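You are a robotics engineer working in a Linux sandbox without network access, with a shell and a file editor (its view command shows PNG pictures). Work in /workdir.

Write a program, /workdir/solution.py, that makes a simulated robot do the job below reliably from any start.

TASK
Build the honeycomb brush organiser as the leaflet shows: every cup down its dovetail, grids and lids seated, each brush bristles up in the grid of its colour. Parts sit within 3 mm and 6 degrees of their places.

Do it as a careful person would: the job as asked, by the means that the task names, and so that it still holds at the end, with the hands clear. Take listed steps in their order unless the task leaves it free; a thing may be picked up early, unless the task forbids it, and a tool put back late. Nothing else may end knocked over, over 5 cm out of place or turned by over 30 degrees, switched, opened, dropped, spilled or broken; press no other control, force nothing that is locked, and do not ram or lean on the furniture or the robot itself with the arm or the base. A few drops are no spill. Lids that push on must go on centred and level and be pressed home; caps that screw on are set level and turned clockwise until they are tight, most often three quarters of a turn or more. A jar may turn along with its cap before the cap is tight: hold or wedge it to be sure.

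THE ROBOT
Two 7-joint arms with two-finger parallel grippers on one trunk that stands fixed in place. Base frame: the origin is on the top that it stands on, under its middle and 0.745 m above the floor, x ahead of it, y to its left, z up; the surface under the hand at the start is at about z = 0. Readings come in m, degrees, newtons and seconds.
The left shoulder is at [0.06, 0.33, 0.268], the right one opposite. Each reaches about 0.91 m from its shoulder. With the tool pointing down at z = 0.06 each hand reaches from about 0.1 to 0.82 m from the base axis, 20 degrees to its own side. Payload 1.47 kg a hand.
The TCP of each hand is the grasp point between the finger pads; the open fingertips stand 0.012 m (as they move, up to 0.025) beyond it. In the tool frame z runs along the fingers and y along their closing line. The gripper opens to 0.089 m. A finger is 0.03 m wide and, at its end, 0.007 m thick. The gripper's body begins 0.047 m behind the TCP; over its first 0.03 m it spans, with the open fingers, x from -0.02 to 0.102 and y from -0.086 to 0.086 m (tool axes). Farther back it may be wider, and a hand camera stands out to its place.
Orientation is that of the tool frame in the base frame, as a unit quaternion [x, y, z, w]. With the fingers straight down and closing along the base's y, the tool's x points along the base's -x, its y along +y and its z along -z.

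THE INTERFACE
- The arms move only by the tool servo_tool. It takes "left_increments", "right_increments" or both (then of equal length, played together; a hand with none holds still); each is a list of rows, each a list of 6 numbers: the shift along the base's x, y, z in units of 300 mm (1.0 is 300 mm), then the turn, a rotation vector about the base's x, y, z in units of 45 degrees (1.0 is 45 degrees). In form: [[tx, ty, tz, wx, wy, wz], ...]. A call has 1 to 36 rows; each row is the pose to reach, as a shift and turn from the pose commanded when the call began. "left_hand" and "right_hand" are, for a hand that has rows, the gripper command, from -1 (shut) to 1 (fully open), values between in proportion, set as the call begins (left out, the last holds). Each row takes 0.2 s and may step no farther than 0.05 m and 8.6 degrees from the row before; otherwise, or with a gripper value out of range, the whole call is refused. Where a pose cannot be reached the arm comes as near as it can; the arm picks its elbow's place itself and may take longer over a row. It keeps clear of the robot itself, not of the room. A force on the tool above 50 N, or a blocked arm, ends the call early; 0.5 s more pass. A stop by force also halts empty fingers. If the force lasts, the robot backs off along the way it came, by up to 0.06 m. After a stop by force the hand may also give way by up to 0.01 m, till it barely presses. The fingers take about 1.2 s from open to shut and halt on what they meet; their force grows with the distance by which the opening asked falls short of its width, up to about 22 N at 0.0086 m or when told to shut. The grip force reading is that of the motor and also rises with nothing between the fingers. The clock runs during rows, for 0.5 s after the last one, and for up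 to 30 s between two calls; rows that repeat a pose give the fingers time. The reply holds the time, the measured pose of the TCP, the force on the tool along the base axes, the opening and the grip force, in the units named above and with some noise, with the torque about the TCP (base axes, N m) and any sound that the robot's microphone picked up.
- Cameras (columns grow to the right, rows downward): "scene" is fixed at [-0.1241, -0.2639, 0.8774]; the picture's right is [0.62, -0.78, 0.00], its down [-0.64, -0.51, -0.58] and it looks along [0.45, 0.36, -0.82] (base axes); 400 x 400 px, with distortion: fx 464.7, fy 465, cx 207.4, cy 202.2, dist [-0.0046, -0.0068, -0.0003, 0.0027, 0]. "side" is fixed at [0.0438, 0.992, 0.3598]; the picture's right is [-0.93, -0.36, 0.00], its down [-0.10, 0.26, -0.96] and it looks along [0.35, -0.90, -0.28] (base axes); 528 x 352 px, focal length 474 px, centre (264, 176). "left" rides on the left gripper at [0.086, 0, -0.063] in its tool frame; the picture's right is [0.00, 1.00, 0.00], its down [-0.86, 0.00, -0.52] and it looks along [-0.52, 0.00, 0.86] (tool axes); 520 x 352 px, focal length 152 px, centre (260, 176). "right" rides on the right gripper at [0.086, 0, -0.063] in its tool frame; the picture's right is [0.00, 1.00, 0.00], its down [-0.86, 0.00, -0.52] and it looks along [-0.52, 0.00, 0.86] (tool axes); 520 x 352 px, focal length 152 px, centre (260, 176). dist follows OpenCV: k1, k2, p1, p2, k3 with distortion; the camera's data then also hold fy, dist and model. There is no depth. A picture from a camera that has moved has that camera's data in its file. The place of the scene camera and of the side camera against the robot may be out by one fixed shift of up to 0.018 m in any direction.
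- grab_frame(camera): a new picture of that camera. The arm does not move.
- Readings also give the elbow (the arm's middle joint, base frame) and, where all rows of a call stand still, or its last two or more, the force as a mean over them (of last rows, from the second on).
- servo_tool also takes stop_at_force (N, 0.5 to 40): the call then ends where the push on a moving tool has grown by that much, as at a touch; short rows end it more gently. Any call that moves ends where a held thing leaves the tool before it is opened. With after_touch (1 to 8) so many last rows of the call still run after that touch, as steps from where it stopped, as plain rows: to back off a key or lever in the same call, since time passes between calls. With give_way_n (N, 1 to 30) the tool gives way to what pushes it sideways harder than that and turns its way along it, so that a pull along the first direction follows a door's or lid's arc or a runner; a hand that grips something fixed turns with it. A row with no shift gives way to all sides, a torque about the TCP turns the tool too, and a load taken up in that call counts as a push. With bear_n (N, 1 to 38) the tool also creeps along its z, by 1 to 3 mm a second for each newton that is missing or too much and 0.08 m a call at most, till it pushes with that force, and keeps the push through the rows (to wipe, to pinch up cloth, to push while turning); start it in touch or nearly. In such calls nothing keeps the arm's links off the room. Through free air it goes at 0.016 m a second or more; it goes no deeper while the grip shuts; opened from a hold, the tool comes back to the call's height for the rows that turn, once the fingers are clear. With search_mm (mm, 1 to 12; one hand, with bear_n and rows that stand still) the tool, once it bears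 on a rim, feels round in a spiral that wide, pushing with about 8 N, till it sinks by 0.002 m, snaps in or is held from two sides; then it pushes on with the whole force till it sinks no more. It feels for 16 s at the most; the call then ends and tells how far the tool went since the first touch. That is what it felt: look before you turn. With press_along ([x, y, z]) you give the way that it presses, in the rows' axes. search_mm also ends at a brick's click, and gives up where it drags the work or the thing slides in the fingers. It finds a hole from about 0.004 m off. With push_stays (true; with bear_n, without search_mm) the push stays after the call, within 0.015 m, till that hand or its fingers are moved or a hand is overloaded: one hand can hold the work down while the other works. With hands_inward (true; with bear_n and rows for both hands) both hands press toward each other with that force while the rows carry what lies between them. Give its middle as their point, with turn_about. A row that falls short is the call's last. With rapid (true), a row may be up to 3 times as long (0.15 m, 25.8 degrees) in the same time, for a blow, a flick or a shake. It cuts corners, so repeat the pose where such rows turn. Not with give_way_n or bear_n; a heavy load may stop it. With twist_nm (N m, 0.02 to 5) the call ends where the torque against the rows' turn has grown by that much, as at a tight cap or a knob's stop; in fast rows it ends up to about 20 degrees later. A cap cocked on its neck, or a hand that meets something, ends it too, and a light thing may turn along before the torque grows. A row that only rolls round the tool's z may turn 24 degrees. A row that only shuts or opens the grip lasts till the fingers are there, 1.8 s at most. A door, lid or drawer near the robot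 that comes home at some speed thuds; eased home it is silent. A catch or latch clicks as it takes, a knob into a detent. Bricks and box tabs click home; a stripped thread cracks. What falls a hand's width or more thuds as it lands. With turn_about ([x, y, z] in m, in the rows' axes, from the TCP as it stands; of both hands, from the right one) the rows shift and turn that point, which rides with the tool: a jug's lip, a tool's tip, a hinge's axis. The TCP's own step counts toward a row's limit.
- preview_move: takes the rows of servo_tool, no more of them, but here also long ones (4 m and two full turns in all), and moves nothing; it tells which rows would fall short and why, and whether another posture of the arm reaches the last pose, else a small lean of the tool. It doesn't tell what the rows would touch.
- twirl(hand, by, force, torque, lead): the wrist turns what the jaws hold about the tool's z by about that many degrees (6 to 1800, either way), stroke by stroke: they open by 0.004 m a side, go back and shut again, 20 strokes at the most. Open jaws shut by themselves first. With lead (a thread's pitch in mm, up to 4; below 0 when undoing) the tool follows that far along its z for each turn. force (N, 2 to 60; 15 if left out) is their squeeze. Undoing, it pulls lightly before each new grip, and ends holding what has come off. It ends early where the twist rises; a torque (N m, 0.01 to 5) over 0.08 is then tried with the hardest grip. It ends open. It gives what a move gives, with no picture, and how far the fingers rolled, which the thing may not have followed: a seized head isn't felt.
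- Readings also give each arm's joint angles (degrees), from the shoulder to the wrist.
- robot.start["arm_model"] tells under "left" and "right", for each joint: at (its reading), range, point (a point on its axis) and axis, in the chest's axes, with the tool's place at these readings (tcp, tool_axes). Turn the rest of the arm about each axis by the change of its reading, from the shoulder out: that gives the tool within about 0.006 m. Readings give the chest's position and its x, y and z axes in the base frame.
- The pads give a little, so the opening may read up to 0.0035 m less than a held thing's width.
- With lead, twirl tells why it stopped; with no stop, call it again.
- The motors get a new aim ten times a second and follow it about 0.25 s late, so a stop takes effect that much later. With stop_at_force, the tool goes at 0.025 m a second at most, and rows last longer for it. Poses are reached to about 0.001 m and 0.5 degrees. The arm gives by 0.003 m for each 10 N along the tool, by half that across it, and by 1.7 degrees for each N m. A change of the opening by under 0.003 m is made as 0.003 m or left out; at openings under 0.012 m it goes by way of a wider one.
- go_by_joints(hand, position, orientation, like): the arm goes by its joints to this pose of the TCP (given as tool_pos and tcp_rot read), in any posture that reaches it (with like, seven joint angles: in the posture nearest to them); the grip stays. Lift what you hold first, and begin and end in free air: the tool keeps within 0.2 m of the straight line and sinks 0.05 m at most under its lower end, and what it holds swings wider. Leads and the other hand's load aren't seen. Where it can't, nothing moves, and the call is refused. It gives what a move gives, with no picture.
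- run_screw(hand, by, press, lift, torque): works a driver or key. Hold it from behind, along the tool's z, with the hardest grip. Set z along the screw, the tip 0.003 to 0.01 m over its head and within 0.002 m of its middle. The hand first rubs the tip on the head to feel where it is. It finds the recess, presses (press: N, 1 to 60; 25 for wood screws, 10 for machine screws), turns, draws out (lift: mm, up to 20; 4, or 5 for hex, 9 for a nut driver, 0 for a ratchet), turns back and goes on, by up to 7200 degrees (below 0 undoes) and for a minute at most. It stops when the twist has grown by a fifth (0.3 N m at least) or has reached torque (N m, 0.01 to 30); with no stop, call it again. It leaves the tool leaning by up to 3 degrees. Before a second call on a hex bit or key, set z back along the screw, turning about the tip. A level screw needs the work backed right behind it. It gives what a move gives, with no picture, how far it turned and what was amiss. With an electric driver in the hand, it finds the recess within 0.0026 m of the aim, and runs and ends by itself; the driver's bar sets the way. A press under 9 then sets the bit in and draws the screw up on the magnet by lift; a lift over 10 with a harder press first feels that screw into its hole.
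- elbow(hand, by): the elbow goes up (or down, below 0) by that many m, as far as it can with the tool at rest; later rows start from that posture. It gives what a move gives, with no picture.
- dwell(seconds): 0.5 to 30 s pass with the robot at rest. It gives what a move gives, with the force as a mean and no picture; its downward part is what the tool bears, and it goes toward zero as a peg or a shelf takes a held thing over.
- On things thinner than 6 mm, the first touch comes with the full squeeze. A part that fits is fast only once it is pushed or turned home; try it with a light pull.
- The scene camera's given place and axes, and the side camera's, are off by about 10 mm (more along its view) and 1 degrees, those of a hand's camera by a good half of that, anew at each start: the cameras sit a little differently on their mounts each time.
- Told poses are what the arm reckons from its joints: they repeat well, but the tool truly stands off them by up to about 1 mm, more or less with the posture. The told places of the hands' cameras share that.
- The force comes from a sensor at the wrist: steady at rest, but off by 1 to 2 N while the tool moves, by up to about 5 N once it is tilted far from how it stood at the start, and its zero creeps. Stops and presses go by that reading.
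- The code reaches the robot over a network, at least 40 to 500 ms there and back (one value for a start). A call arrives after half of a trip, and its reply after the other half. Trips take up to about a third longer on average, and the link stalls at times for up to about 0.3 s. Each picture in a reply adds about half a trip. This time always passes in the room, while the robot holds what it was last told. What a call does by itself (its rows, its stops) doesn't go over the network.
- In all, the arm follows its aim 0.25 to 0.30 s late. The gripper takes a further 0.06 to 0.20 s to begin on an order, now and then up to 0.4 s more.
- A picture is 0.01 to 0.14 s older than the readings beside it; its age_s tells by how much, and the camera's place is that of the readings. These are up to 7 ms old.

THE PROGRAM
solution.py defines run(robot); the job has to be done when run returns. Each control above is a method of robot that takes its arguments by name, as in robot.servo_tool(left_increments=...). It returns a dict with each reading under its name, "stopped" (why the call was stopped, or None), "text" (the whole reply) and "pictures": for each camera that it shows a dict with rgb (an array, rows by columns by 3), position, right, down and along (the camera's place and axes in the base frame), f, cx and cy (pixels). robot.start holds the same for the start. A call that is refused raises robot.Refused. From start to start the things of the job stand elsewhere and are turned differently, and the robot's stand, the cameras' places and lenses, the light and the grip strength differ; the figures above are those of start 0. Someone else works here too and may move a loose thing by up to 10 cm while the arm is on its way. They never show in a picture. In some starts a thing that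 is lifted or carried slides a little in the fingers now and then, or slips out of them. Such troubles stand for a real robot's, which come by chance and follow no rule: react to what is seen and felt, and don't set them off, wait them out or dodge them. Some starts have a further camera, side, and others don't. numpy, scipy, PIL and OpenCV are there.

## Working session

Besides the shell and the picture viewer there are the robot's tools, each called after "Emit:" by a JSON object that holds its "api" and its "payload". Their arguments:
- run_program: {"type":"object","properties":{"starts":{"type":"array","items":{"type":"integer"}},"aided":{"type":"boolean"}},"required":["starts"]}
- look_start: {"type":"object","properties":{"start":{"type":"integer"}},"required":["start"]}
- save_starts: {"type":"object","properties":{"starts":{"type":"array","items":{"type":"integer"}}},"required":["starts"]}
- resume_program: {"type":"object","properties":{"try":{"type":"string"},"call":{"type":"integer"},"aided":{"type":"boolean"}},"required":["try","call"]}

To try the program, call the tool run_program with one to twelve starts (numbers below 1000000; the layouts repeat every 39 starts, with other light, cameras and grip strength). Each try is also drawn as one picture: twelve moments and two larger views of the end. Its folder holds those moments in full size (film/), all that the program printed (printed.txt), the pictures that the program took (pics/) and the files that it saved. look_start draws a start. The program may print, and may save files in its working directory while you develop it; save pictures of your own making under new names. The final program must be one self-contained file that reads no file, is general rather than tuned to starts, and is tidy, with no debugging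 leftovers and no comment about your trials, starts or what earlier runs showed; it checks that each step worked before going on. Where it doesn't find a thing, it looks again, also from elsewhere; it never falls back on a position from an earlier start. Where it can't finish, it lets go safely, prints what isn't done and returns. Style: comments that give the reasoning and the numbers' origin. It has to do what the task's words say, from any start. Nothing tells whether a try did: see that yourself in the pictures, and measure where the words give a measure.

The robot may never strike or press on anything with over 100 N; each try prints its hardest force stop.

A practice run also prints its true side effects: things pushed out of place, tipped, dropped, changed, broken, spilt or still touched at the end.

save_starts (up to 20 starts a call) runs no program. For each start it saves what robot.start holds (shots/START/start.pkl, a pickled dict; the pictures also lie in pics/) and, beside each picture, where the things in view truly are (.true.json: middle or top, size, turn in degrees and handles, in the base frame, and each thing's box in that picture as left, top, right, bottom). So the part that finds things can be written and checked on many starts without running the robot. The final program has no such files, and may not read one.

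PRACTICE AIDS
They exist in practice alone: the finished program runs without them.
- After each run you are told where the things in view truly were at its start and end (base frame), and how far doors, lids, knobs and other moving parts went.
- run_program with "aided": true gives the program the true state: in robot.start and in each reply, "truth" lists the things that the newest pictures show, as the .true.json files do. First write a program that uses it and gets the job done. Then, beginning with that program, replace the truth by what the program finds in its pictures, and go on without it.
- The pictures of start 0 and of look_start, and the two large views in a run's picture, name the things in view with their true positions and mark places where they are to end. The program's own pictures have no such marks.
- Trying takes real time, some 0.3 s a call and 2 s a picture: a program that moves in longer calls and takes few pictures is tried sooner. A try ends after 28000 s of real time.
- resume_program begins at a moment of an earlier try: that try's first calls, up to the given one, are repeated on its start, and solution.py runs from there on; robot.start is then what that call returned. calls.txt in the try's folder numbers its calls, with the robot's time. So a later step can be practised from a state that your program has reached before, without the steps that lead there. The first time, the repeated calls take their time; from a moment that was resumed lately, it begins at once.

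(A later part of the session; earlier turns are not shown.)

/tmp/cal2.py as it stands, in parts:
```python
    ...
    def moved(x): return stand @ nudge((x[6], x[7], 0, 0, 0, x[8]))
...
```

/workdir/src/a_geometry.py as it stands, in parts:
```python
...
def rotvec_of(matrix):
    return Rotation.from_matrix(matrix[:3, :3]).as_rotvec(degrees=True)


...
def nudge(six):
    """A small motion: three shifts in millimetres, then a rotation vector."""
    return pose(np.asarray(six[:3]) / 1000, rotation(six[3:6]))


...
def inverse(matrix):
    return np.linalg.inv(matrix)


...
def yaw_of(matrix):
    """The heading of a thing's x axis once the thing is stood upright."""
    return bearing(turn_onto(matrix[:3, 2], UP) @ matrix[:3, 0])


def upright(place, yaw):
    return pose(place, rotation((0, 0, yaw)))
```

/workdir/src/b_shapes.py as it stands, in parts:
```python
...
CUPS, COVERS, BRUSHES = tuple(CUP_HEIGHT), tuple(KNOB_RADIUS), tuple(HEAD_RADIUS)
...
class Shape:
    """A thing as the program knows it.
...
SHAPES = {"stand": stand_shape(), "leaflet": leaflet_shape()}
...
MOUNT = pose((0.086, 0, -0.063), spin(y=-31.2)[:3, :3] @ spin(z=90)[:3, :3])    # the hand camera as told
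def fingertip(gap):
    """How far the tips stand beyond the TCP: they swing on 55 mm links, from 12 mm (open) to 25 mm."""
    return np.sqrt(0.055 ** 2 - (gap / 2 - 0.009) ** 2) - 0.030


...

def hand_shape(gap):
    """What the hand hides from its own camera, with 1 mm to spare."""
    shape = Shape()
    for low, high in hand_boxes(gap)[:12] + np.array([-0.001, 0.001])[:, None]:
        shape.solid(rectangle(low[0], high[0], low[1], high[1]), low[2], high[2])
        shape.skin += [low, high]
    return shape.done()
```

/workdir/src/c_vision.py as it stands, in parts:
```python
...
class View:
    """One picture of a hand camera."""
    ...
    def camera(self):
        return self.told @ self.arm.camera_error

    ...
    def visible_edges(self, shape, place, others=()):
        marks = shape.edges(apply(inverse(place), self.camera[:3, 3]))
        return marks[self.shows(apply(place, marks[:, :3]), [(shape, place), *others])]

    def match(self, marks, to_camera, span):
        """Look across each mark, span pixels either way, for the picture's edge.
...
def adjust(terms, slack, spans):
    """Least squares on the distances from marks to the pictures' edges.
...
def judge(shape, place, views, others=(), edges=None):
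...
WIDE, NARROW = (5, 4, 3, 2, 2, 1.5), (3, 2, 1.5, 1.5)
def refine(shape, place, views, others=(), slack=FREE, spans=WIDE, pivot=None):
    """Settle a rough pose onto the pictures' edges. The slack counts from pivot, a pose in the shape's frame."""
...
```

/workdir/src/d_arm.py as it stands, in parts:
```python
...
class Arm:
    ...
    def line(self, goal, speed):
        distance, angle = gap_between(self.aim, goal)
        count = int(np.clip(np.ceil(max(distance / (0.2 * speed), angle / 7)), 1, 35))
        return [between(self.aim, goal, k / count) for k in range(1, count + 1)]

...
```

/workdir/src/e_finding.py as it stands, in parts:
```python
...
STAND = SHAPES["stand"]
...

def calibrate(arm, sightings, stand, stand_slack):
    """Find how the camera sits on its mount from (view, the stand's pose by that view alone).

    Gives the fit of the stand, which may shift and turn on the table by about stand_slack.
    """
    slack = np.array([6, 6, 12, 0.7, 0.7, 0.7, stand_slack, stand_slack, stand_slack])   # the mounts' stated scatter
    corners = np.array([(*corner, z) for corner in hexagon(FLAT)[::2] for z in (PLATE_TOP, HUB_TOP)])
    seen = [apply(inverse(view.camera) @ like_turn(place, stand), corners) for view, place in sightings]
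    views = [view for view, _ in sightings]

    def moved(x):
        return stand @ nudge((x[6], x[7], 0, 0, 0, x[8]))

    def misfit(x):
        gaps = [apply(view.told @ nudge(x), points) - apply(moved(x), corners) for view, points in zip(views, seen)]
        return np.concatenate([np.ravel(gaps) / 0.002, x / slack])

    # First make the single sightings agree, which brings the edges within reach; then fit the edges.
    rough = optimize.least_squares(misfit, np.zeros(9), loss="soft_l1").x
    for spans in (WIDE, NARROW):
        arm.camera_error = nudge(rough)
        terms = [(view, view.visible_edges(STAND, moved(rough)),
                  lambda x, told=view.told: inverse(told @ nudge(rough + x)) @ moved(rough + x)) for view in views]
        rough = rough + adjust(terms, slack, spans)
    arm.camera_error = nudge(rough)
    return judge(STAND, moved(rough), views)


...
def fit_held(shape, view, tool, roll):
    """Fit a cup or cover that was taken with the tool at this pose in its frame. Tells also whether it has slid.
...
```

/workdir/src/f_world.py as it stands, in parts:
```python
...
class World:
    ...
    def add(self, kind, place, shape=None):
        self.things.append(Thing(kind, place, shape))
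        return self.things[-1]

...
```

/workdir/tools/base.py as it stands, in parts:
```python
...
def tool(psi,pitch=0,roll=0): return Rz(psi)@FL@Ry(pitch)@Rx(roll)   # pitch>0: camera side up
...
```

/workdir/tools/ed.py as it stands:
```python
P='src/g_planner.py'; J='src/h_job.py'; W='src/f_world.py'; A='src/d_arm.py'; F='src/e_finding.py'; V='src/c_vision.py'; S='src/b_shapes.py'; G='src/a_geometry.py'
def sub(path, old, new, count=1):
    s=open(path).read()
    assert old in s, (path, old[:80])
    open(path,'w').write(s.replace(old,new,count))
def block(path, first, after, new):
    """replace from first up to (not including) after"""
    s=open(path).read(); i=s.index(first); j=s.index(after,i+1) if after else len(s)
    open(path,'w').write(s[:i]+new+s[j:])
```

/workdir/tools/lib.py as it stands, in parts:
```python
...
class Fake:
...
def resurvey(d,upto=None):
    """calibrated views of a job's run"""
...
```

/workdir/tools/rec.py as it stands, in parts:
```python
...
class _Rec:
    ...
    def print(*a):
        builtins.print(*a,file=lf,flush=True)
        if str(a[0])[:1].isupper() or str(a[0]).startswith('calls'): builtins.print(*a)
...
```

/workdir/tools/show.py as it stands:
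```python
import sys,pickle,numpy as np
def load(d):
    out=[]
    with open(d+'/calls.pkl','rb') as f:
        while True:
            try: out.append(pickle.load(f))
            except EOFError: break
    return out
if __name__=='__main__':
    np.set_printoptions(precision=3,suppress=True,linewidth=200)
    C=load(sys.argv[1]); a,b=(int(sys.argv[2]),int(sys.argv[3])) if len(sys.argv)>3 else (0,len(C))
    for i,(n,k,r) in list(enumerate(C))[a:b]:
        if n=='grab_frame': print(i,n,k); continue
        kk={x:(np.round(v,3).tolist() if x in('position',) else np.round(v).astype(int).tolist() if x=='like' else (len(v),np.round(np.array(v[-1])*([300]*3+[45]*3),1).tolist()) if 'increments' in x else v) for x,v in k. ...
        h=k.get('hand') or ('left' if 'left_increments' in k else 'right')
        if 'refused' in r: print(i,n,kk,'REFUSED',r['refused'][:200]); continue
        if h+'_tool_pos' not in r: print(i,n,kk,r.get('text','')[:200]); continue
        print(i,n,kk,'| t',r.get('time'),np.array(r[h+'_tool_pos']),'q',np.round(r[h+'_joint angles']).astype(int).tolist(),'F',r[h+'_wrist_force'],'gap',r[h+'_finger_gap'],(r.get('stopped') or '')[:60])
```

```bash
cd /workdir && cp -r src src_bak_033 && ./py - <<'EOF'
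from ed import *
sub(S, '''def hand_shape(gap):
''', '''def finger_outline(gap):
    """Marks on the open fingers' outline as their camera sees it, measured on the hand. They stand 1 mm to the tool's +y."""
    shape, tip, inner, outer = Shape(), fingertip(gap) - 0.002, gap / 2, gap / 2 + 0.0074
    for side in (-1, 1):
        shape.line((0.015, side * outer, tip - 0.012), (0.015, side * outer, tip - 0.002), 3)       # the near outer edge
        shape.line((0.015, side * (inner + 0.002), tip), (0.015, side * outer, tip), 3)             # the tip
        shape.line((-0.011, side * inner, tip), (0.011, side * inner, tip), 5)                      # the pad's end
        shape.line((-0.0138, side * inner, tip - 0.038), (-0.0138, side * inner, tip - 0.006), 8)   # its far edge
    return np.array(shape.marks) + (0, 0.001, 0, 0, 0, 0, 0)


def hand_shape(gap):
''')
sub(F, '''def calibrate(arm, sightings, stand, stand_slack):
''', '''def hand_alone(views):
    """A camera's pictures in one, each pixel at its brightest: the black fingers stay, and the room washes out."""
    blend = copy.copy(views[0])
    blend.rgb, blend.fields = np.max([view.rgb for view in views], axis=0), {}
    return blend


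def calibrate(arm, sightings, stand, stand_slack):
''')
sub(F, '''    for spans in (WIDE, NARROW):
        arm.camera_error = nudge(rough)
        terms = [(view, view.visible_edges(STAND, moved(rough)),
                  lambda x, told=view.told: inverse(told @ nudge(rough + x)) @ moved(rough + x)) for view in views]
        rough = rough + adjust(terms, slack, spans)
''', '''    # On the stand alone, 0.25 m off, a shift by 4 mm looks like a turn by 1 degree. The fingers, 0.1 m off, tell them apart.
    fingers = [(hand_alone(views), finger_outline(arm.gap), lambda x: inverse(MOUNT @ nudge(rough + x)))]
    for spans, near in ((WIDE, []), ((8, 6) + WIDE, fingers), (NARROW, fingers)):
        arm.camera_error = nudge(rough)
        terms = [(view, view.visible_edges(STAND, moved(rough)),
                  lambda x, told=view.told: inverse(told @ nudge(rough + x)) @ moved(rough + x)) for view in views]
        rough = rough + adjust(terms + near, slack, spans)
''')
EOF
cat > /tmp/cal7.py <<'EOF'
from lib import *
rows=[]
for f in sorted(glob.glob('/tmp/calcache/*.pkl')):
    rec=pickle.load(open(f,'rb')); rb=Fake(rec['start']); stand=None
    for n,r in rec['arms'].items():
        a=Arm(rb,n); a.gap=r['gap']; V=[View(p,a) for p in r['pics']]; sg=[(V[i],p) for i,p in r['sg']]
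        a.camera_error=r['err']; old=judge(STAND,r['stand'],[v for v,_ in sg]).support; a.camera_error=np.eye(4)
        st=upright(np.median([p[:3,3] for _,p in sg],0)*[1,1,0],yaw_of(sg[-1][1])) if stand is None else stand
        fit=calibrate(a,sg,st,10 if stand is None else .7)
        if stand is None: stand=fit.pose
        v=hand_alone(V); m=finger_outline(a.gap)
        e=adjust([(v,m,lambda x:inverse(MOUNT@a.camera_error@nudge((*x,0,0,0))))],np.array([20,20,20.]),(8,6,4,3,2,2,1.5))
        ch=inverse(r['err'])@a.camera_error
        rows.append([fit.support-old,*e,*(ch[:3,3]*1000),*rotvec_of(ch),*((fit.pose-r['stand'])[:2,3]*1000),*rotvec_of(a.camera_error)])
        if np.abs(e).max()>.7 or np.abs(ch[:3,3]).max()>.0025 or fit.support<old-.03:
            print(rec['d'][5:].ljust(16),n[0],len(sg),'%.2f>%.2f'%(old,fit.support),'finger resid',e.round(1),'change',(ch[:3,3]*1000).round(1),rotvec_of(ch).round(2),'rot',rotvec_of(a.camera_error).round(2),'stand',((fit.pose-r['stand'])[:2,3]*1000).round(1))
R=np.array(rows); print('mean',R.mean(0).round(2)); print('std ',R.std(0).round(2))
EOF
time ./py /tmp/cal7.py
```

```text
027_start31      l 8 0.74>0.74 finger resid [ 0.2 -0.1  1.2] change [-0.4  0.1  0.6] [0.1  0.08 0.08] rot [-0.16 -0.16  0.03] stand [-0.  0.]
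029_start48      r 5 0.81>0.79 finger resid [ 0.4 -2.4 -0.4] change [-0.8 -0.9  0.3] [-0.21  0.19  0.18] rot [-0.29  0.27  0.45] stand [ 0.2 -0.1]
029_start49      l 6 0.68>0.67 finger resid [-0.1 -0.3  1.5] change [-0.7 -0.2  1. ] [0.08 0.17 0.11] rot [ 0.37 -0.65 -0.33] stand [0. 0.]
029_start53      r 5 0.77>0.75 finger resid [ 0.1 -0.1 -0.6] change [ 2.7 -2.2 -0.2] [-0.58 -0.6  -0.61] rot [-0.8   0.07 -0.01] stand [-0.1 -0. ]
029_start56      r 5 0.78>0.78 finger resid [ 0.  -0.1  0. ] change [ 0.7 -3.1  0.6] [-0.75 -0.14 -0.16] rot [-0.47 -0.46  0.27] stand [-0.  0.]
029_start65      r 6 0.67>0.64 finger resid [ 0.1 -0.5  0.3] change [ 1.  -4.1  0.9] [-0.94 -0.26 -0.24] rot [-0.45  0.39  0.02] stand [-0.1  0. ]
033_start17627   r 5 0.69>0.67 finger resid [ 0.  -0.1  0.2] change [ 0.9 -2.8  0.5] [-0.68 -0.25 -0.1 ] rot [-0.37  0.14 -0.39] stand [-0. -0.]
033_start477127  l 6 0.76>0.74 finger resid [ 0.1 -2.1  2.4] change [ 0.4 -2.2 -1.2] [-0.56 -0.13 -0.02] rot [-0.89  0.02 -0.06] stand [0.1 0. ]
033_start477127  r 5 0.70>0.69 finger resid [ 0.  -0.2  0.3] change [ 1.2 -3.   0.9] [-0.7  -0.3  -0.13] rot [-0.37  0.25 -0.59] stand [-0.1  0. ]
033_start76313   r 5 0.67>0.65 finger resid [ 0.1 -0.5  0.6] change [ 0.8 -3.8  0.8] [-0.86 -0.23 -0.02] rot [ 0.21  0.11 -0.22] stand [-0.   0.1]
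033_start777032  r 5 0.69>0.67 finger resid [ 0.  -0.1 -0.1] change [ 0.5 -2.6  0.2] [-0.63 -0.1  -0.08] rot [-0.58  0.01 -0.29] stand [-0.  0.]
mean [-0.01  0.04 -0.11  0.1   0.29 -0.56  0.17 -0.12 -0.06 -0.06 -0.01 -0.   -0.09 -0.08  0.01]
std  [0.01 0.08 0.37 0.43 0.57 1.1  0.38 0.28 0.13 0.12 0.05 0.03 0.38 0.33 0.33]
real	0m24.384s
user	0m23.890s
sys	0m0.305s
```

```bash
cd /workdir && for w in 4 10 30; do echo "weight $w"; sed "s/^rows=\[\]/rows=[]\n_fo=finger_outline\ndef finger_outline(g):\n    m=_fo(g); m[:,6]*=$w; return m\n/" /tmp/cal7.py > /tmp/cal8.py; sed -i 's/or np.abs(ch\[:3,3\]).max()>.0025/or np.abs(ch[:3,3]).max()>.0045/' /tmp/cal8.py; ./py /tmp/cal8.py; done
```

```text
weight 4
027_start31      l 8 0.74>0.74 finger resid [ 0.2 -0.1  1.2] change [-0.4  0.1  0.6] [0.1  0.08 0.08] rot [-0.16 -0.16  0.03] stand [-0.  0.]
029_start48      r 5 0.81>0.79 finger resid [ 0.4 -2.4 -0.4] change [-0.8 -0.9  0.3] [-0.21  0.19  0.18] rot [-0.29  0.27  0.45] stand [ 0.2 -0.1]
029_start49      l 6 0.68>0.67 finger resid [-0.1 -0.3  1.5] change [-0.7 -0.2  1. ] [0.08 0.17 0.11] rot [ 0.37 -0.65 -0.33] stand [0. 0.]
029_start65      r 6 0.67>0.64 finger resid [ 0.1 -0.6  0.3] change [ 1.  -4.1  0.9] [-0.94 -0.26 -0.24] rot [-0.45  0.39  0.02] stand [-0.1  0. ]
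033_start477127  l 6 0.76>0.74 finger resid [ 0.1 -2.1  2.4] change [ 0.4 -2.2 -1.2] [-0.56 -0.13 -0.02] rot [-0.89  0.02 -0.06] stand [0.1 0. ]
mean [-0.01  0.04 -0.11  0.1   0.29 -0.56  0.17 -0.12 -0.06 -0.06 -0.01 -0.   -0.09 -0.08  0.01]
std  [0.01 0.08 0.37 0.44 0.57 1.1  0.38 0.28 0.13 0.12 0.05 0.03 0.38 0.33 0.33]
weight 10
027_start31      l 8 0.74>0.74 finger resid [ 0.2 -0.1  1.2] change [-0.4  0.1  0.6] [0.1  0.08 0.08] rot [-0.16 -0.16  0.03] stand [-0.  0.]
029_start48      r 5 0.81>0.79 finger resid [ 0.4 -2.4 -0.4] change [-0.8 -0.9  0.3] [-0.21  0.19  0.18] rot [-0.29  0.27  0.45] stand [ 0.2 -0.1]
029_start49      l 6 0.68>0.67 finger resid [-0.1 -0.3  1.5] change [-0.7 -0.2  1. ] [0.08 0.17 0.11] rot [ 0.37 -0.65 -0.33] stand [0. 0.]
029_start65      r 6 0.67>0.64 finger resid [ 0.1 -0.5  0.3] change [ 1.  -4.1  0.9] [-0.94 -0.26 -0.24] rot [-0.45  0.39  0.02] stand [-0.1  0. ]
033_start477127  l 6 0.76>0.74 finger resid [ 0.1 -2.1  2.4] change [ 0.4 -2.2 -1.2] [-0.56 -0.13 -0.02] rot [-0.89  0.02 -0.06] stand [0.1 0. ]
mean [-0.01  0.04 -0.11  0.1   0.29 -0.56  0.17 -0.12 -0.06 -0.06 -0.01 -0.   -0.09 -0.08  0.01]
std  [0.01 0.08 0.37 0.44 0.57 1.1  0.38 0.28 0.13 0.12 0.05 0.03 0.38 0.33 0.33]
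weight 30
027_start31      l 8 0.74>0.74 finger resid [ 0.2 -0.1  1.2] change [-0.4  0.1  0.6] [0.1  0.08 0.08] rot [-0.16 -0.16  0.03] stand [-0.  0.]
029_start48      r 5 0.81>0.79 finger resid [ 0.4 -2.4 -0.4] change [-0.8 -0.9  0.3] [-0.21  0.19  0.18] rot [-0.29  0.27  0.45] stand [ 0.2 -0.1]
029_start49      l 6 0.68>0.67 finger resid [-0.1 -0.3  1.5] change [-0.7 -0.2  1. ] [0.08 0.17 0.11] rot [ 0.37 -0.65 -0.33] stand [0. 0.]
029_start65      r 6 0.67>0.64 finger resid [ 0.1 -0.5  0.3] change [ 1.  -4.1  0.9] [-0.94 -0.26 -0.24] rot [-0.45  0.39  0.02] stand [-0.1  0. ]
033_start477127  l 6 0.76>0.74 finger resid [ 0.1 -2.1  2.4] change [ 0.4 -2.2 -1.2] [-0.56 -0.13 -0.02] rot [-0.89  0.02 -0.06] stand [0.1 0. ]
mean [-0.01  0.04 -0.11  0.1   0.29 -0.56  0.17 -0.12 -0.06 -0.06 -0.01 -0.   -0.09 -0.08  0.01]
std  [0.01 0.08 0.37 0.44 0.57 1.1  0.38 0.28 0.13 0.12 0.05 0.03 0.38 0.33 0.33]
```

```bash
cd /workdir && for w in 4 10 30; do echo "weight $w"; sed "s/^rows=\[\]/rows=[]\nimport lib\ndef fo(g):\n    m=finger_outline(g); m[:,6]*=$w; return m\nlib.finger_outline=fo\n/" /tmp/cal7.py > /tmp/cal8.py; sed -i 's/or np.abs(ch\[:3,3\]).max()>.0025/or np.abs(ch[:3,3]).max()>.0045/' /tmp/cal8.py; ./py /tmp/cal8.py; done
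```

```text
weight 4
027_start31      l 8 0.74>0.71 finger resid [ 0.  -0.   0.2] change [-0.3  0.4  1.4] [0.27 0.08 0.06] rot [ 0.01 -0.15  0.01] stand [-0.1 -0. ]
027_start35      r 5 0.82>0.79 finger resid [ 0.   0.  -0.2] change [ 0.7 -0.1 -0.3] [-0.08 -0.11 -0.22] rot [-0.29 -0.14 -0.12] stand [-0.1  0. ]
029_start48      r 5 0.81>0.65 finger resid [-0.1 -0.  -0. ] change [ 0.1 -4.8  0.5] [-1.17 -0.01  0.2 ] rot [-1.25  0.07  0.48] stand [ 0.5 -0.1]
029_start49      l 6 0.68>0.65 finger resid [0.  0.  0.2] change [-1.1 -0.3  2.2] [0.2  0.31 0.14] rot [ 0.5  -0.52 -0.29] stand [0.1 0. ]
029_start50      r 5 0.81>0.77 finger resid [ 0.  -0.  -0.1] change [ 0.5 -1.4 -0.3] [-0.39 -0.06 -0.1 ] rot [-0.38 -0.14 -0.2 ] stand [-0.  0.]
029_start53      r 5 0.77>0.73 finger resid [ 0.  -0.  -0.1] change [ 2.9 -2.4 -0.6] [-0.69 -0.64 -0.63] rot [-0.92  0.02 -0.02] stand [-0.1  0. ]
029_start61      r 4 0.80>0.75 finger resid [ 0.  -0.  -0.1] change [ 0.6 -1.9 -1.2] [-0.67 -0.12 -0.15] rot [-0.25 -0.13 -0.66] stand [0.1 0. ]
029_start65      r 6 0.67>0.62 finger resid [ 0.  -0.1 -0. ] change [ 1.1 -4.7  1.2] [-1.04 -0.31 -0.22] rot [-0.56  0.35  0.04] stand [-0.1 -0.1]
031_start110     l 8 0.80>0.76 finger resid [-0.1 -0.1 -0. ] change [-1.3 -0.  -0.2] [-0.01  0.26  0.21] rot [ 0.17 -0.09  0.04] stand [-0.  0.]
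033_start477127  l 6 0.76>0.73 finger resid [ 0.1 -2.   2.9] change [ 0.5 -2.4 -1.7] [-0.65 -0.14 -0.02] rot [-0.98  0.02 -0.06] stand [0.1 0. ]
033_start76313   r 5 0.67>0.63 finger resid [-0.  -0.   0.2] change [ 1.2 -4.7  1.4] [-1.03 -0.34  0.04] rot [ 0.04 -0.01 -0.16] stand [-0. -0.]
mean [-0.02  0.01 -0.04  0.06  0.33 -0.66  0.22 -0.14 -0.07 -0.05 -0.   -0.   -0.11 -0.09  0.02]
std  [0.02 0.03 0.22 0.33 0.63 1.32 0.59 0.34 0.14 0.13 0.08 0.04 0.41 0.33 0.33]
weight 10
027_start27      r 5 0.83>0.79 finger resid [ 0.  0. -0.] change [ 0.8  1.5 -0.4] [ 0.34 -0.12 -0.16] rot [-0.96  0.56  0.22] stand [0.  0.1]
027_start31      l 8 0.74>0.70 finger resid [ 0.  -0.   0.1] change [-0.3  0.4  1.5] [0.3  0.09 0.06] rot [ 0.03 -0.15  0.  ] stand [-0.1 -0. ]
027_start35      r 5 0.82>0.78 finger resid [ 0.   0.  -0.1] change [ 0.8 -0.2 -0.4] [-0.09 -0.1  -0.2 ] rot [-0.31 -0.12 -0.1 ] stand [-0.1  0. ]
029_start48      r 5 0.81>0.65 finger resid [-0.  0. -0.] change [-0.1 -4.8  0.5] [-1.16  0.01  0.1 ] rot [-1.23  0.09  0.37] stand [0.3 0. ]
029_start49      l 6 0.68>0.64 finger resid [0.  0.  0.1] change [-1.1 -0.2  2.3] [0.23 0.3  0.15] rot [ 0.52 -0.53 -0.28] stand [0.1 0. ]
029_start50      r 5 0.81>0.76 finger resid [-0. -0.  0.] change [ 0.5 -1.4 -0.4] [-0.41 -0.06 -0.08] rot [-0.39 -0.14 -0.18] stand [-0.  0.]
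029_start53      r 5 0.77>0.72 finger resid [ 0. -0. -0.] change [ 2.9 -2.5 -0.7] [-0.71 -0.65 -0.6 ] rot [-0.94  0.01  0.  ] stand [-0.1  0. ]
029_start61      r 4 0.80>0.75 finger resid [ 0. -0. -0.] change [ 0.7 -1.9 -1.3] [-0.69 -0.12 -0.11] rot [-0.26 -0.13 -0.63] stand [ 0.1 -0. ]
029_start65      r 6 0.67>0.61 finger resid [ 0. -0. -0.] change [ 1.2 -4.7  1.3] [-1.04 -0.32 -0.17] rot [-0.56  0.34  0.08] stand [-0.1 -0.1]
031_start110     l 8 0.80>0.76 finger resid [-0. -0. -0.] change [-1.3 -0.1 -0.2] [-0.03  0.27  0.22] rot [ 0.15 -0.08  0.04] stand [-0.  0.]
031_start142     r 5 0.82>0.78 finger resid [ 0.  0. -0.] change [ 1.1 -0.5 -0.3] [-0.13 -0.18 -0.2 ] rot [ 0.16 -0.29  0.01] stand [-0.   0.1]
031_start182     r 6 0.79>0.76 finger resid [ 0.1 -0.  -0. ] change [ 0.8 -1.7 -0.2] [-0.45 -0.2  -0.06] rot [-0.16 -0.27 -0.01] stand [-0.  0.]
033_start17627   r 5 0.69>0.66 finger resid [0. 0. 0.] change [ 1.3 -3.   0.7] [-0.72 -0.38  0.05] rot [-0.41  0.01 -0.24] stand [ 0.  -0.1]
033_start477127  l 6 0.76>0.60 finger resid [ 0.  -0.   0.1] change [ 0.4 -4.9  1.4] [-0.96 -0.06  0.08] rot [-1.28  0.1   0.03] stand [ 0.2 -0.1]
033_start477127  r 5 0.70>0.67 finger resid [-0.   0.   0.1] change [ 1.5 -3.2  1.1] [-0.75 -0.39 -0.03] rot [-0.42  0.16 -0.48] stand [-0.  0.]
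033_start76313   r 5 0.67>0.62 finger resid [-0.   0.   0.1] change [ 1.3 -4.7  1.5] [-1.02 -0.38  0.11] rot [ 0.04 -0.04 -0.09] stand [ 0. -0.]
mean [-0.02  0.01 -0.01  0.02  0.36 -0.69  0.26 -0.14 -0.07 -0.03 -0.   -0.   -0.11 -0.09  0.04]
std  [0.03 0.02 0.02 0.05 0.66 1.4  0.6  0.35 0.15 0.12 0.08 0.05 0.43 0.33 0.33]
weight 30
027_start23      l 8 0.80>0.77 finger resid [0. 0. 0.] change [0.3 1.4 0.6] [ 0.39 -0.02 -0.02] rot [ 0.26  0.45 -0.01] stand [-0.2 -0.1]
027_start27      r 5 0.83>0.76 finger resid [0. 0. 0.] change [ 1.1  1.5 -0.4] [ 0.32 -0.22 -0.05] rot [-0.98  0.47  0.33] stand [0.1 0. ]
027_start28      r 5 0.79>0.75 finger resid [ 0.  -0.  -0.1] change [ 0.8 -0.4 -0.3] [-0.14 -0.12 -0.09] rot [-0.08 -0.05  0.29] stand [-0.   0.1]
027_start31      l 8 0.74>0.70 finger resid [ 0. -0.  0.] change [-0.3  0.4  1.6] [0.32 0.08 0.06] rot [ 0.05 -0.15  0.  ] stand [-0.1 -0. ]
027_start35      r 5 0.82>0.75 finger resid [ 0. -0.  0.] change [ 0.9 -0.1 -0.5] [-0.09 -0.11 -0.13] rot [-0.3  -0.13 -0.03] stand [-0.1  0.1]
029_start48      r 5 0.81>0.64 finger resid [-0.  0.  0.] change [-0.  -4.8  0.4] [-1.15 -0.01  0.08] rot [-1.22  0.07  0.35] stand [0.3 0.1]
029_start49      l 6 0.68>0.64 finger resid [0. 0. 0.] change [-0.9 -0.2  2.3] [0.27 0.24 0.17] rot [ 0.57 -0.58 -0.26] stand [ 0.1 -0. ]
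029_start50      r 5 0.81>0.75 finger resid [-0.  -0.   0.1] change [ 0.6 -1.4 -0.4] [-0.41 -0.06 -0.03] rot [-0.4  -0.14 -0.13] stand [-0.  0.]
029_start53      r 5 0.77>0.71 finger resid [-0.  0.  0.] change [ 3.  -2.5 -0.7] [-0.73 -0.65 -0.58] rot [-0.96  0.01  0.03] stand [-0.1  0. ]
029_start61      r 4 0.80>0.73 finger resid [ 0. -0.  0.] change [ 0.7 -1.9 -1.3] [-0.69 -0.12 -0.07] rot [-0.27 -0.13 -0.58] stand [ 0.2 -0. ]
029_start65      r 6 0.67>0.60 finger resid [ 0. -0.  0.] change [ 1.2 -4.7  1.2] [-1.01 -0.29 -0.14] rot [-0.52  0.37  0.11] stand [-0.1 -0.1]
031_start110     l 8 0.80>0.76 finger resid [-0.  0.  0.] change [-1.4 -0.1 -0.2] [-0.04  0.29  0.2 ] rot [ 0.14 -0.06  0.03] stand [-0.   0.1]
031_start126     r 5 0.81>0.78 finger resid [0. 0. 0.] change [ 0.7 -0.5 -0.3] [-0.15 -0.19  0.08] rot [-0.39  0.08  1.19] stand [0.1 0.2]
031_start128     r 5 0.80>0.76 finger resid [ 0. -0.  0.] change [ 0.5 -0.5 -0.4] [-0.18 -0.03 -0.07] rot [-0.49 -0.41  0.1 ] stand [0. 0.]
031_start142     r 5 0.82>0.76 finger resid [0. 0. 0.] change [ 1.2 -0.5 -0.3] [-0.15 -0.2  -0.12] rot [ 0.15 -0.32  0.08] stand [-0.   0.1]
031_start182     r 6 0.79>0.73 finger resid [ 0. -0. -0.] change [ 0.9 -1.7 -0.2] [-0.46 -0.19 -0.  ] rot [-0.17 -0.26  0.05] stand [-0.  0.]
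031_start80      r 5 0.82>0.78 finger resid [ 0. -0.  0.] change [ 0.5 -0.8  0. ] [-0.2  -0.05  0.  ] rot [ 0.11 -0.44  0.21] stand [0.  0.1]
031_start98      r 5 0.77>0.74 finger resid [0. 0. 0.] change [ 0.2  0.4 -0.5] [ 0.06 -0.    0.1 ] rot [-0.6  -0.69 -0.11] stand [ 0.1 -0. ]
033_start17627   r 5 0.69>0.64 finger resid [0. 0. 0.] change [ 1.6 -3.   0.7] [-0.7  -0.49  0.16] rot [-0.4  -0.1  -0.13] stand [ 0.1 -0.1]
033_start362148  r 5 0.70>0.67 finger resid [-0.1  0.   0.1] change [ 0.8 -2.4  0.6] [-0.53 -0.17  0.01] rot [-0.16 -0.4   0.44] stand [ 0. -0.]
033_start477127  l 6 0.76>0.57 finger resid [-0.  0. -0.] change [ 0.5 -3.1  0.7] [ 0.07 -0.09  0.09] rot [-0.25  0.06  0.04] stand [-1.4 -2.3]
033_start477127  r 5 0.70>0.65 finger resid [-0.   0.   0.1] change [ 1.8 -3.3  1.1] [-0.74 -0.47  0.08] rot [-0.41  0.08 -0.37] stand [ 0. -0.]
033_start628570  r 4 0.73>0.68 finger resid [-0.  -0.   0.3] change [-0.1 -2.5  0.1] [-0.59  0.03  0.23] rot [-0.39 -0.26  0.32] stand [-0.   0.1]
033_start642588  r 4 0.80>0.75 finger resid [-0.  -0.   0.1] change [ 0.5 -0.4 -0.6] [-0.21 -0.02 -0.12] rot [-0.76  0.21 -0.7 ] stand [-0.1 -0.1]
033_start76313   r 5 0.67>0.60 finger resid [-0.   0.   0.1] change [ 1.3 -4.6  1.5] [-0.99 -0.36  0.17] rot [ 0.08 -0.02 -0.03] stand [ 0.  -0.1]
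mean [-0.03  0.   -0.    0.02  0.41 -0.66  0.25 -0.12 -0.08 -0.01 -0.02 -0.03 -0.09 -0.1   0.06]
std  [0.03 0.02 0.02 0.04 0.68 1.34 0.6  0.33 0.16 0.12 0.17 0.26 0.41 0.33 0.33]
```

```bash
cd /workdir && cat > /tmp/cal9.py <<'EOF'
from lib import *
import lib
def fo(g):
    m=finger_outline(g); m[:,6]*=10; return m
lib.finger_outline=fo
d='runs/033_start477127'
rec=pickle.load(open('/tmp/calcache/'+d[5:]+'.pkl','rb')); r=rec['arms']['left']
a=Arm(Fake(rec['start']),'left'); a.gap=r['gap']; VV=[View(p,a) for p in r['pics']]; sg=[(VV[i],p) for i,p in r['sg']]
fit=calibrate(a,sg,upright(np.median([p[:3,3] for _,p in sg],0)*[1,1,0],yaw_of(sg[-1][1])),10); new=a.camera_error
S=fit.pose
for name,E in(('old',r['err']),('new',new)):
    a.camera_error=E; print(name,'calibration views: stand offset in tool axes, free')
    for v in VV:
        if np.linalg.norm((v.camera-S)[:2,3])<.2:
            g=refine(STAND,S,[v],(),(8,8,8,1,1,8)); print('  ',v.camera[:3,3],'%.2f %.2f'%(judge(STAND,S,[v]).support,g.support),(v.tool[:3,:3].T@(g.pose-S)[:3,3]*1000).round(1),rotvec_of(inverse(S)@g.pose).round(1))
C,A,V,stand=resurvey(d); arm=A['left']
seen=set()
for v in V:
    s=C[v.n][2].get('snap')
    if not s or v.arm is not arm or v.t>500 or s['held'] not in CUPS: continue
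    key=s['taken'].tobytes()
    if key in seen: continue
    seen.add(key); o=[]
    others=[(SHAPES[k],p) for k,p,b in s['things'] if b and k!='stand']
    for E in(r['err'],new):
        arm.camera_error=E; v.fields={}
        P=v.tool@inverse(s['taken']); f,slid=fit_held(SHAPES[s['held']],v,s['taken'],.7)
        h=refine(STAND,S,[v],others+[(SHAPES[s['held']],f.pose)],(4,4,.01,.01,.01,2))
        R=v.tool[:3,:3].T
        o.append('held %.2f %s hub %.2f %s'%(f.support,(R@(f.pose-P)[:3,3]*1000).round(1),h.support,(R@(h.pose-S)[:3,3]*1000).round(1)))
    print(v.t,s['held'],' | '.join(o))
EOF
./py /tmp/cal9.py 2>&1 | grep -v "free 0\|wide 0"
```

```text
old calibration views: stand offset in tool axes, free
   [0.41  0.104 0.313] 0.78 0.79 [-0.6  1.1  1.5] [0.3 0.2 0.2]
   [0.25  0.184 0.313] 0.71 0.73 [-1.4  0.1  1.1] [ 0.3 -0.1  0.2]
   [0.408 0.264 0.313] 0.75 0.78 [0.  1.  0.3] [0.2 0.4 0.2]
   [0.248 0.343 0.313] 0.75 0.76 [ 0.4 -0.6  1.5] [-0.1 -0.1 -0. ]
   [0.358 0.219 0.303] 0.71 0.73 [ 0.4  0.2 -0.3] [ 0.2 -0.3  0.3]
   [0.429 0.219 0.244] 0.63 0.78 [-0.1 -0.6  0.7] [ 0.1 -0.1  0.3]
   [0.374 0.155 0.289] 0.79 0.81 [-0.6 -0.1  0.1] [ 0.4 -0.   0.3]
   [0.276 0.147 0.243] 0.72 0.76 [0.1 0.1 1.4] [0.1 0.1 0.6]
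new calibration views: stand offset in tool axes, free
   [0.407 0.102 0.31 ] 0.61 0.79 [-1.4  1.   2.8] [ 0.7 -0.2  0.1]
   [0.246 0.182 0.31 ] 0.63 0.72 [-1.6  0.3  1.8] [ 0.5 -0.4  0.1]
   [0.406 0.26  0.311] 0.61 0.79 [-0.4  0.4  4.1] [-0.3 -0.1  0.4]
   [0.247 0.339 0.31 ] 0.42 0.49 [ 0.1 -1.4  4.3] [ 0.6  1.1 -0.1]
   [0.358 0.223 0.3  ] 0.66 0.73 [-0.9  0.4  2.6] [-0.5 -0.4  0.3]
   [0.431 0.219 0.239] 0.62 0.78 [-0.3 -0.1  4.4] [-0.1  0.2  0.3]
   [0.375 0.151 0.285] 0.71 0.81 [-0.6  0.3  2. ] [0.4 0.1 0.2]
   [0.274 0.146 0.238] 0.54 0.76 [-0.4  0.5  4.7] [ 0.4 -0.4  0.6]
141.2 tall held 0.66 [-4.7  0.3 -0.4] hub 0.73 [ 0.3 -0.1 -0. ] | held 0.59 [-3.4  0.2  0.1] hub 0.70 [ 0.5 -0.2 -0. ]
174.6 tall held 0.65 [-3.1  0.6 -1.8] hub 0.68 [ 0.1 -0.3  0. ] | held 0.66 [-1.9  0.9 -0.1] hub 0.67 [0.3 0.3 0.1]
176.4 tall held 0.65 [ 0.1  0.1 -0.2] hub 0.69 [ 0.1 -0.1  0. ] | held 0.63 [1.2 0.3 1.7] hub 0.64 [0.8 0.6 0.2]
208.6 medium held 0.58 [-1.9  0.8 -1. ] hub 0.78 [-0.1  0.1 -0. ] | held 0.68 [-0.7  0.9 -0.7] hub 0.76 [ 0.4  0.1 -0. ]
210.6 medium held 0.68 [ 0.3 -0.1 -0.2] hub 0.79 [-0.   0.1 -0. ] | held 0.71 [ 1.5  0.  -0.4] hub 0.76 [ 0.9 -0.   0. ]
244.3 medium held 0.62 [-2.8  0.7 -0.4] hub 0.80 [ 0.  -0.2  0. ] | held 0.60 [-1.3  1.   1. ] hub 0.81 [0.7 0.4 0.2]
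246.2 medium held 0.63 [ 0.1  0.  -0.3] hub 0.79 [-0.  -0.2 -0. ] | held 0.55 [2.1 0.1 0.5] hub 0.80 [1.  0.5 0.3]
306.6 medium held 0.64 [ 0.5 -0.2 -0.4] hub 0.83 [1.1 1.7 0.2] | held 0.59 [2.5 0.1 0.6] hub 0.52 [ 0.1 -1.   0. ]
337.7 low held 0.66 [-3.8  0.6 -0.3] hub 0.81 [ 2.2 -0.   0. ] | held 0.62 [-1.2  1.   0.9] hub 0.53 [-1.2  0.7 -0. ]
339.6 low held 0.63 [ 0.2 -0.  -0. ] hub 0.77 [ 2.2 -0.3  0. ] | held 0.56 [ 2.1  0.1 -0.1] hub 0.51 [-0.4  0.6  0. ]
428.9 low held 0.64 [ 0.3 -0.2 -0.3] hub 0.76 [ 2.9  1.4 -0.2] | held 0.66 [2.  0.  1.3] hub 0.40 [0.  2.7 0.1]
488.0 low held 0.67 [-3.5  0.5 -1.9] hub 0.80 [ 3.2  1.6 -0. ] | held 0.66 [-1.4  0.8 -0.1] hub 0.51 [-0.1  2.3  0. ]
490.1 low held 0.67 [ 0.2 -0.1 -0.1] hub 0.49 [-1.2  1.4  0. ] | held 0.67 [2.1 0.2 1.9] hub 0.50 [0.7 2.2 0. ]
```

```bash
cd /workdir && cat > /tmp/cal10.py <<'EOF'
from lib import *
def solve(rec,n,mode,w=4,verbose=False):
    r=rec['arms'][n]; a=Arm(Fake(rec['start']),n); a.gap=r['gap']; VV=[View(p,a) for p in r['pics']]; S=r['stand']
    views=[v for v in VV if np.linalg.norm((v.camera-S)[:2,3])<.2]
    hand=hand_alone(VV); m=finger_outline(a.gap); m[:,6]*=w
    E0=r['err']; x0=np.zeros(11); ss=10 if n=='left' else 1
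    slack=np.array([6,6,12,.7,.7,.7,ss,ss,ss,6 if 'z' in mode else .001,3 if 'f' in mode else .001])
    mv=lambda x:S@nudge((x[6],x[7],x[9],0,0,x[8]))
    K=lambda x:np.diag([1+x[10]/100,1+x[10]/100,1,1])
    # first put the fingers right by a shift along the tool's z, which the extra unknown makes good
    for spans in((8,6)+WIDE,WIDE,NARROW):
        a.camera_error=E0@nudge(x0)
        terms=[(v,v.visible_edges(STAND,mv(x0)),lambda x,t=v.told:K(x0+x)@inverse(t@E0@nudge(x0+x))@mv(x0+x)) for v in views]
        terms+=[(hand,m,lambda x:K(x0+x)@inverse(MOUNT@E0@nudge(x0+x)))]
        x0=x0+adjust(terms,slack,spans)
    a.camera_error=E0@nudge(x0)
    for v in views+[hand]: v.focal*=1+x0[10]/100
    o,cl,wt,_=hand.match(m,inverse(MOUNT@a.camera_error),3)
    return judge(STAND,mv(x0),views).support,np.sqrt((o**2).mean()),x0,a.camera_error
if __name__=='__main__':
  for d,n in(('033_start477127','left'),('033_start477127','right'),('029_start48','right'),('029_start48','left'),('029_start65','right'),('033_start76313','right'),('029_start49','left'),('033_start362148','left')):
    rec=pickle.load(open('/tmp/calcache/'+d+'.pkl','rb'))
    for mode in('','z','f','zf'):
        s,rms,x,E=solve(rec,n,mode)
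        print(d,n[0],mode.ljust(2),'support %.2f finger rms %.2f'%(s,rms),'dcam tool',(MOUNT[:3,:3]@x[:3]).round(1),'drot',x[3:6].round(2),'stand',x[6:8].round(1),'z %.1f f %.1f%%'%(x[9],x[10]))
EOF
./py /tmp/cal10.py
```

```text
033_start477127 l    support 0.71 finger rms 0.91 dcam tool [ 2.7  0.6 -0.2] drot [-0.67 -0.18  0.03] stand [0.1 0.1] z -0.0 f 0.0%
033_start477127 l z  support 0.70 finger rms 0.31 dcam tool [3.3 0.7 3.4] drot [-0.78 -0.18  0.04] stand [-0.2 -0.1] z -2.3 f -0.0%
033_start477127 l f  support 0.63 finger rms 0.43 dcam tool [2.2 0.5 6.1] drot [-1.15 -0.14  0.05] stand [ 0.  -0.1] z -0.0 f -2.1%
033_start477127 l zf support 0.70 finger rms 0.33 dcam tool [3.1 0.7 3.8] drot [-0.82 -0.19  0.04] stand [-0.2 -0.1] z -2.2 f -0.3%
033_start477127 r    support 0.69 finger rms 0.54 dcam tool [2.  1.3 2.6] drot [-0.7  -0.33 -0.09] stand [-0.1  0. ] z -0.0 f -0.0%
033_start477127 r z  support 0.69 finger rms 0.51 dcam tool [1.9 0.7 2.2] drot [-0.49 -0.12 -0.18] stand [0. 0.] z -1.2 f 0.0%
033_start477127 r f  support 0.69 finger rms 0.55 dcam tool [1.9 1.2 2.8] drot [-0.72 -0.3  -0.11] stand [-0.1  0. ] z -0.0 f -0.2%
033_start477127 r zf support 0.70 finger rms 0.50 dcam tool [2.  0.8 1.9] drot [-0.45 -0.15 -0.17] stand [0. 0.] z -1.2 f 0.3%
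029_start48 r    support 0.66 finger rms 0.21 dcam tool [3.8 0.  2.9] drot [-1.16  0.01  0.21] stand [ 0.5 -0.1] z -0.0 f 0.0%
029_start48 r z  support 0.72 finger rms 0.18 dcam tool [3.4 0.2 2.4] drot [-0.76 -0.1   0.17] stand [0.2 0.1] z -2.3 f 0.0%
029_start48 r f  support 0.70 finger rms 0.19 dcam tool [ 4.7 -0.   1.1] drot [-1.06  0.02  0.17] stand [ 0.5 -0.6] z -0.0 f 2.0%
029_start48 r zf support 0.76 finger rms 0.17 dcam tool [ 4.3 -0.2  0.9] drot [-0.75  0.08  0.07] stand [ 0.1 -0.4] z -2.0 f 1.8%
029_start48 l    support 0.80 finger rms 0.16 dcam tool [-1.3  0.   0. ] drot [ 0.34 -0.04  0.07] stand [-0.1 -0. ] z 0.0 f 0.0%
029_start48 l z  support 0.81 finger rms 0.14 dcam tool [-1.4 -0.1 -0. ] drot [0.34 0.03 0.04] stand [-0. -0.] z 0.5 f -0.0%
029_start48 l f  support 0.80 finger rms 0.16 dcam tool [-1.1 -0.  -0.8] drot [ 0.43 -0.01  0.06] stand [-0. -0.] z 0.0 f 0.7%
029_start48 l zf support 0.81 finger rms 0.14 dcam tool [-1.5 -0.1  0.1] drot [0.33 0.03 0.04] stand [-0. -0.] z 0.5 f -0.1%
029_start65 r    support 0.62 finger rms 0.51 dcam tool [3.3 1.2 3.5] drot [-1.03 -0.31 -0.22] stand [-0.1 -0.1] z -0.0 f -0.0%
029_start65 r z  support 0.67 finger rms 0.46 dcam tool [3.2 0.8 3.2] drot [-0.83 -0.13 -0.25] stand [ 0.  -0.1] z -2.1 f 0.0%
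029_start65 r f  support 0.62 finger rms 0.52 dcam tool [2.9 1.  4.5] drot [-1.14 -0.26 -0.22] stand [-0.1 -0. ] z -0.0 f -1.0%
029_start65 r zf support 0.68 finger rms 0.44 dcam tool [3.5 0.8 2.6] drot [-0.76 -0.16 -0.25] stand [ 0.  -0.1] z -2.3 f 0.5%
033_start76313 r    support 0.63 finger rms 0.58 dcam tool [3.2 1.2 3.6] drot [-1.01 -0.34  0.03] stand [-0.  0.] z -0.0 f -0.0%
033_start76313 r z  support 0.66 finger rms 0.56 dcam tool [2.7 0.4 3.1] drot [-0.68 -0.05 -0.07] stand [ 0.  -0.1] z -1.8 f -0.0%
033_start76313 r f  support 0.65 finger rms 0.62 dcam tool [2.1 0.5 5.4] drot [-1.08 -0.09 -0.03] stand [0.  0.1] z -0.0 f -1.6%
033_start76313 r zf support 0.66 finger rms 0.57 dcam tool [2.4 0.2 3.8] drot [-0.74  0.02 -0.09] stand [ 0. -0.] z -1.7 f -0.6%
029_start49 l    support 0.65 finger rms 0.42 dcam tool [-1.  -1.1  2. ] drot [0.22 0.3  0.13] stand [ 0.1 -0.1] z -0.0 f -0.0%
029_start49 l z  support 0.65 finger rms 0.41 dcam tool [-1.  -0.9  2. ] drot [0.23 0.24 0.15] stand [ 0.1 -0. ] z -0.2 f -0.0%
029_start49 l f  support 0.65 finger rms 0.45 dcam tool [-1.7 -1.   3.9] drot [0.02 0.25 0.12] stand [ 0.1 -0. ] z -0.0 f -1.6%
029_start49 l zf support 0.65 finger rms 0.45 dcam tool [-1.7 -1.   3.9] drot [0.02 0.24 0.13] stand [ 0.1 -0. ] z -0.0 f -1.6%
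033_start362148 l    support 0.83 finger rms 0.12 dcam tool [-0.1 -0.   0. ] drot [0.01 0.01 0.  ] stand [-0.  0.] z -0.0 f -0.0%
033_start362148 l z  support 0.83 finger rms 0.13 dcam tool [-0. -0.  0.] drot [0.01 0.   0.01] stand [-0.  0.] z -0.0 f -0.0%
033_start362148 l f  support 0.83 finger rms 0.13 dcam tool [-0.1 -0.   0.1] drot [ 0. -0.  0.] stand [-0.  0.] z -0.0 f -0.1%
033_start362148 l zf support 0.83 finger rms 0.13 dcam tool [-0.1 -0.   0.1] drot [0.01 0.   0.01] stand [-0.  0.] z -0.0 f -0.0%
```

```bash
cd /workdir && grep -n "\.told\|camera_error\|view\.tool\|self\.tool\b" src/*.py | grep -v "d_arm.py" | cut -c1-170; grep -n "def nudge" -A6 src/a_geometry.py; grep -n "def lifted" -A4 src/a_geometry.py; grep -n "\.tool\b" src/g_planner.py | grep "arm" | cut -c1-170
```

```text
src/c_vision.py:35:        self.told = pose(picture["position"], Rotation.from_matrix(axes).as_matrix())
src/c_vision.py:36:        self.tool = self.told @ inverse(MOUNT)
src/c_vision.py:46:        return self.told @ self.arm.camera_error
src/c_vision.py:68:        for shape, place in [(self.hand, self.tool), *others]:
src/c_vision.py:133:            lens = MOUNT @ self.arm.camera_error
src/e_finding.py:62:        gaps = [apply(view.told @ nudge(x), points) - apply(moved(x), corners) for view, points in zip(views, seen)]
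src/e_finding.py:70:        arm.camera_error = nudge(rough)
src/e_finding.py:72:                  lambda x, told=view.told: inverse(told @ nudge(rough + x)) @ moved(rough + x)) for view in views]
src/e_finding.py:74:    arm.camera_error = nudge(rough)
src/e_finding.py:306:    expected, pads = view.tool @ inverse(tool), tool @ shift(z=0.015)
src/e_finding.py:315:    log("  free", "%.2f > %.2f %d" % (fit.support, slid.support, slid.seen), diff(inverse(view.tool) @ expected @ pads, inverse(view.tool) @ slid.pos
src/e_finding.py:318:        log("  wide", "%.2f %d" % (knocked.support, knocked.seen), diff(inverse(view.tool) @ expected @ pads, inverse(view.tool) @ knocked.pose @ pad
src/e_finding.py:358:    place = refine(shape, view.tool @ inverse(tool), [view], (), (0.01, 1, 0.01, 1, 0.01, 1), WIDE, pivot).pose
src/g_planner.py:18:        self.tool, self.width, self.stand_off, self.cost, self.firm = tool, width, stand_off, cost, firm
src/g_planner.py:158:        self.arm, self.tool, self.joints, self.cost = arm, tool, joints, cost
src/g_planner.py:162:        distance, angle = gap_between(tool, self.tool)
src/h_job.py:211:        log("calibrated", arm.name, len(sightings), "%.2f" % fit.support, show(fit.pose), diff(np.eye(4), arm.camera_error)) #DEV
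src/h_job.py:213:            arm.camera_error = np.eye(4)
src/h_job.py:309:        before = view.tool @ inverse(grasp.taken) #DEV
src/h_job.py:318:                grasp.taken = inverse(fit.pose) @ view.tool
src/h_job.py:320:        log("held", thing.kind, diff(inverse(view.tool) @ before, inverse(view.tool) @ thing.pose), truly(thing)) #DEV
src/h_job.py:321:        grasp.tool = inverse(thing.pose) @ view.tool
69:def nudge(six):
70-    """A small motion: three shifts in millimetres, then a rotation vector."""
71-    return pose(np.asarray(six[:3]) / 1000, rotation(six[3:6]))
72-
73-
74-def lifted(matrix, height):
75-    return shift(z=height) @ matrix
74:def lifted(matrix, height):
75-    return shift(z=height) @ matrix
76-
77-
78-def inverse(matrix):
121:    for (tool, near), rise in itertools.product(((arm.tool, arm.joints), (goal, joints)), (0.05, 0.11)):
158:        self.arm, self.tool, self.joints, self.cost = arm, tool, joints, cost
```

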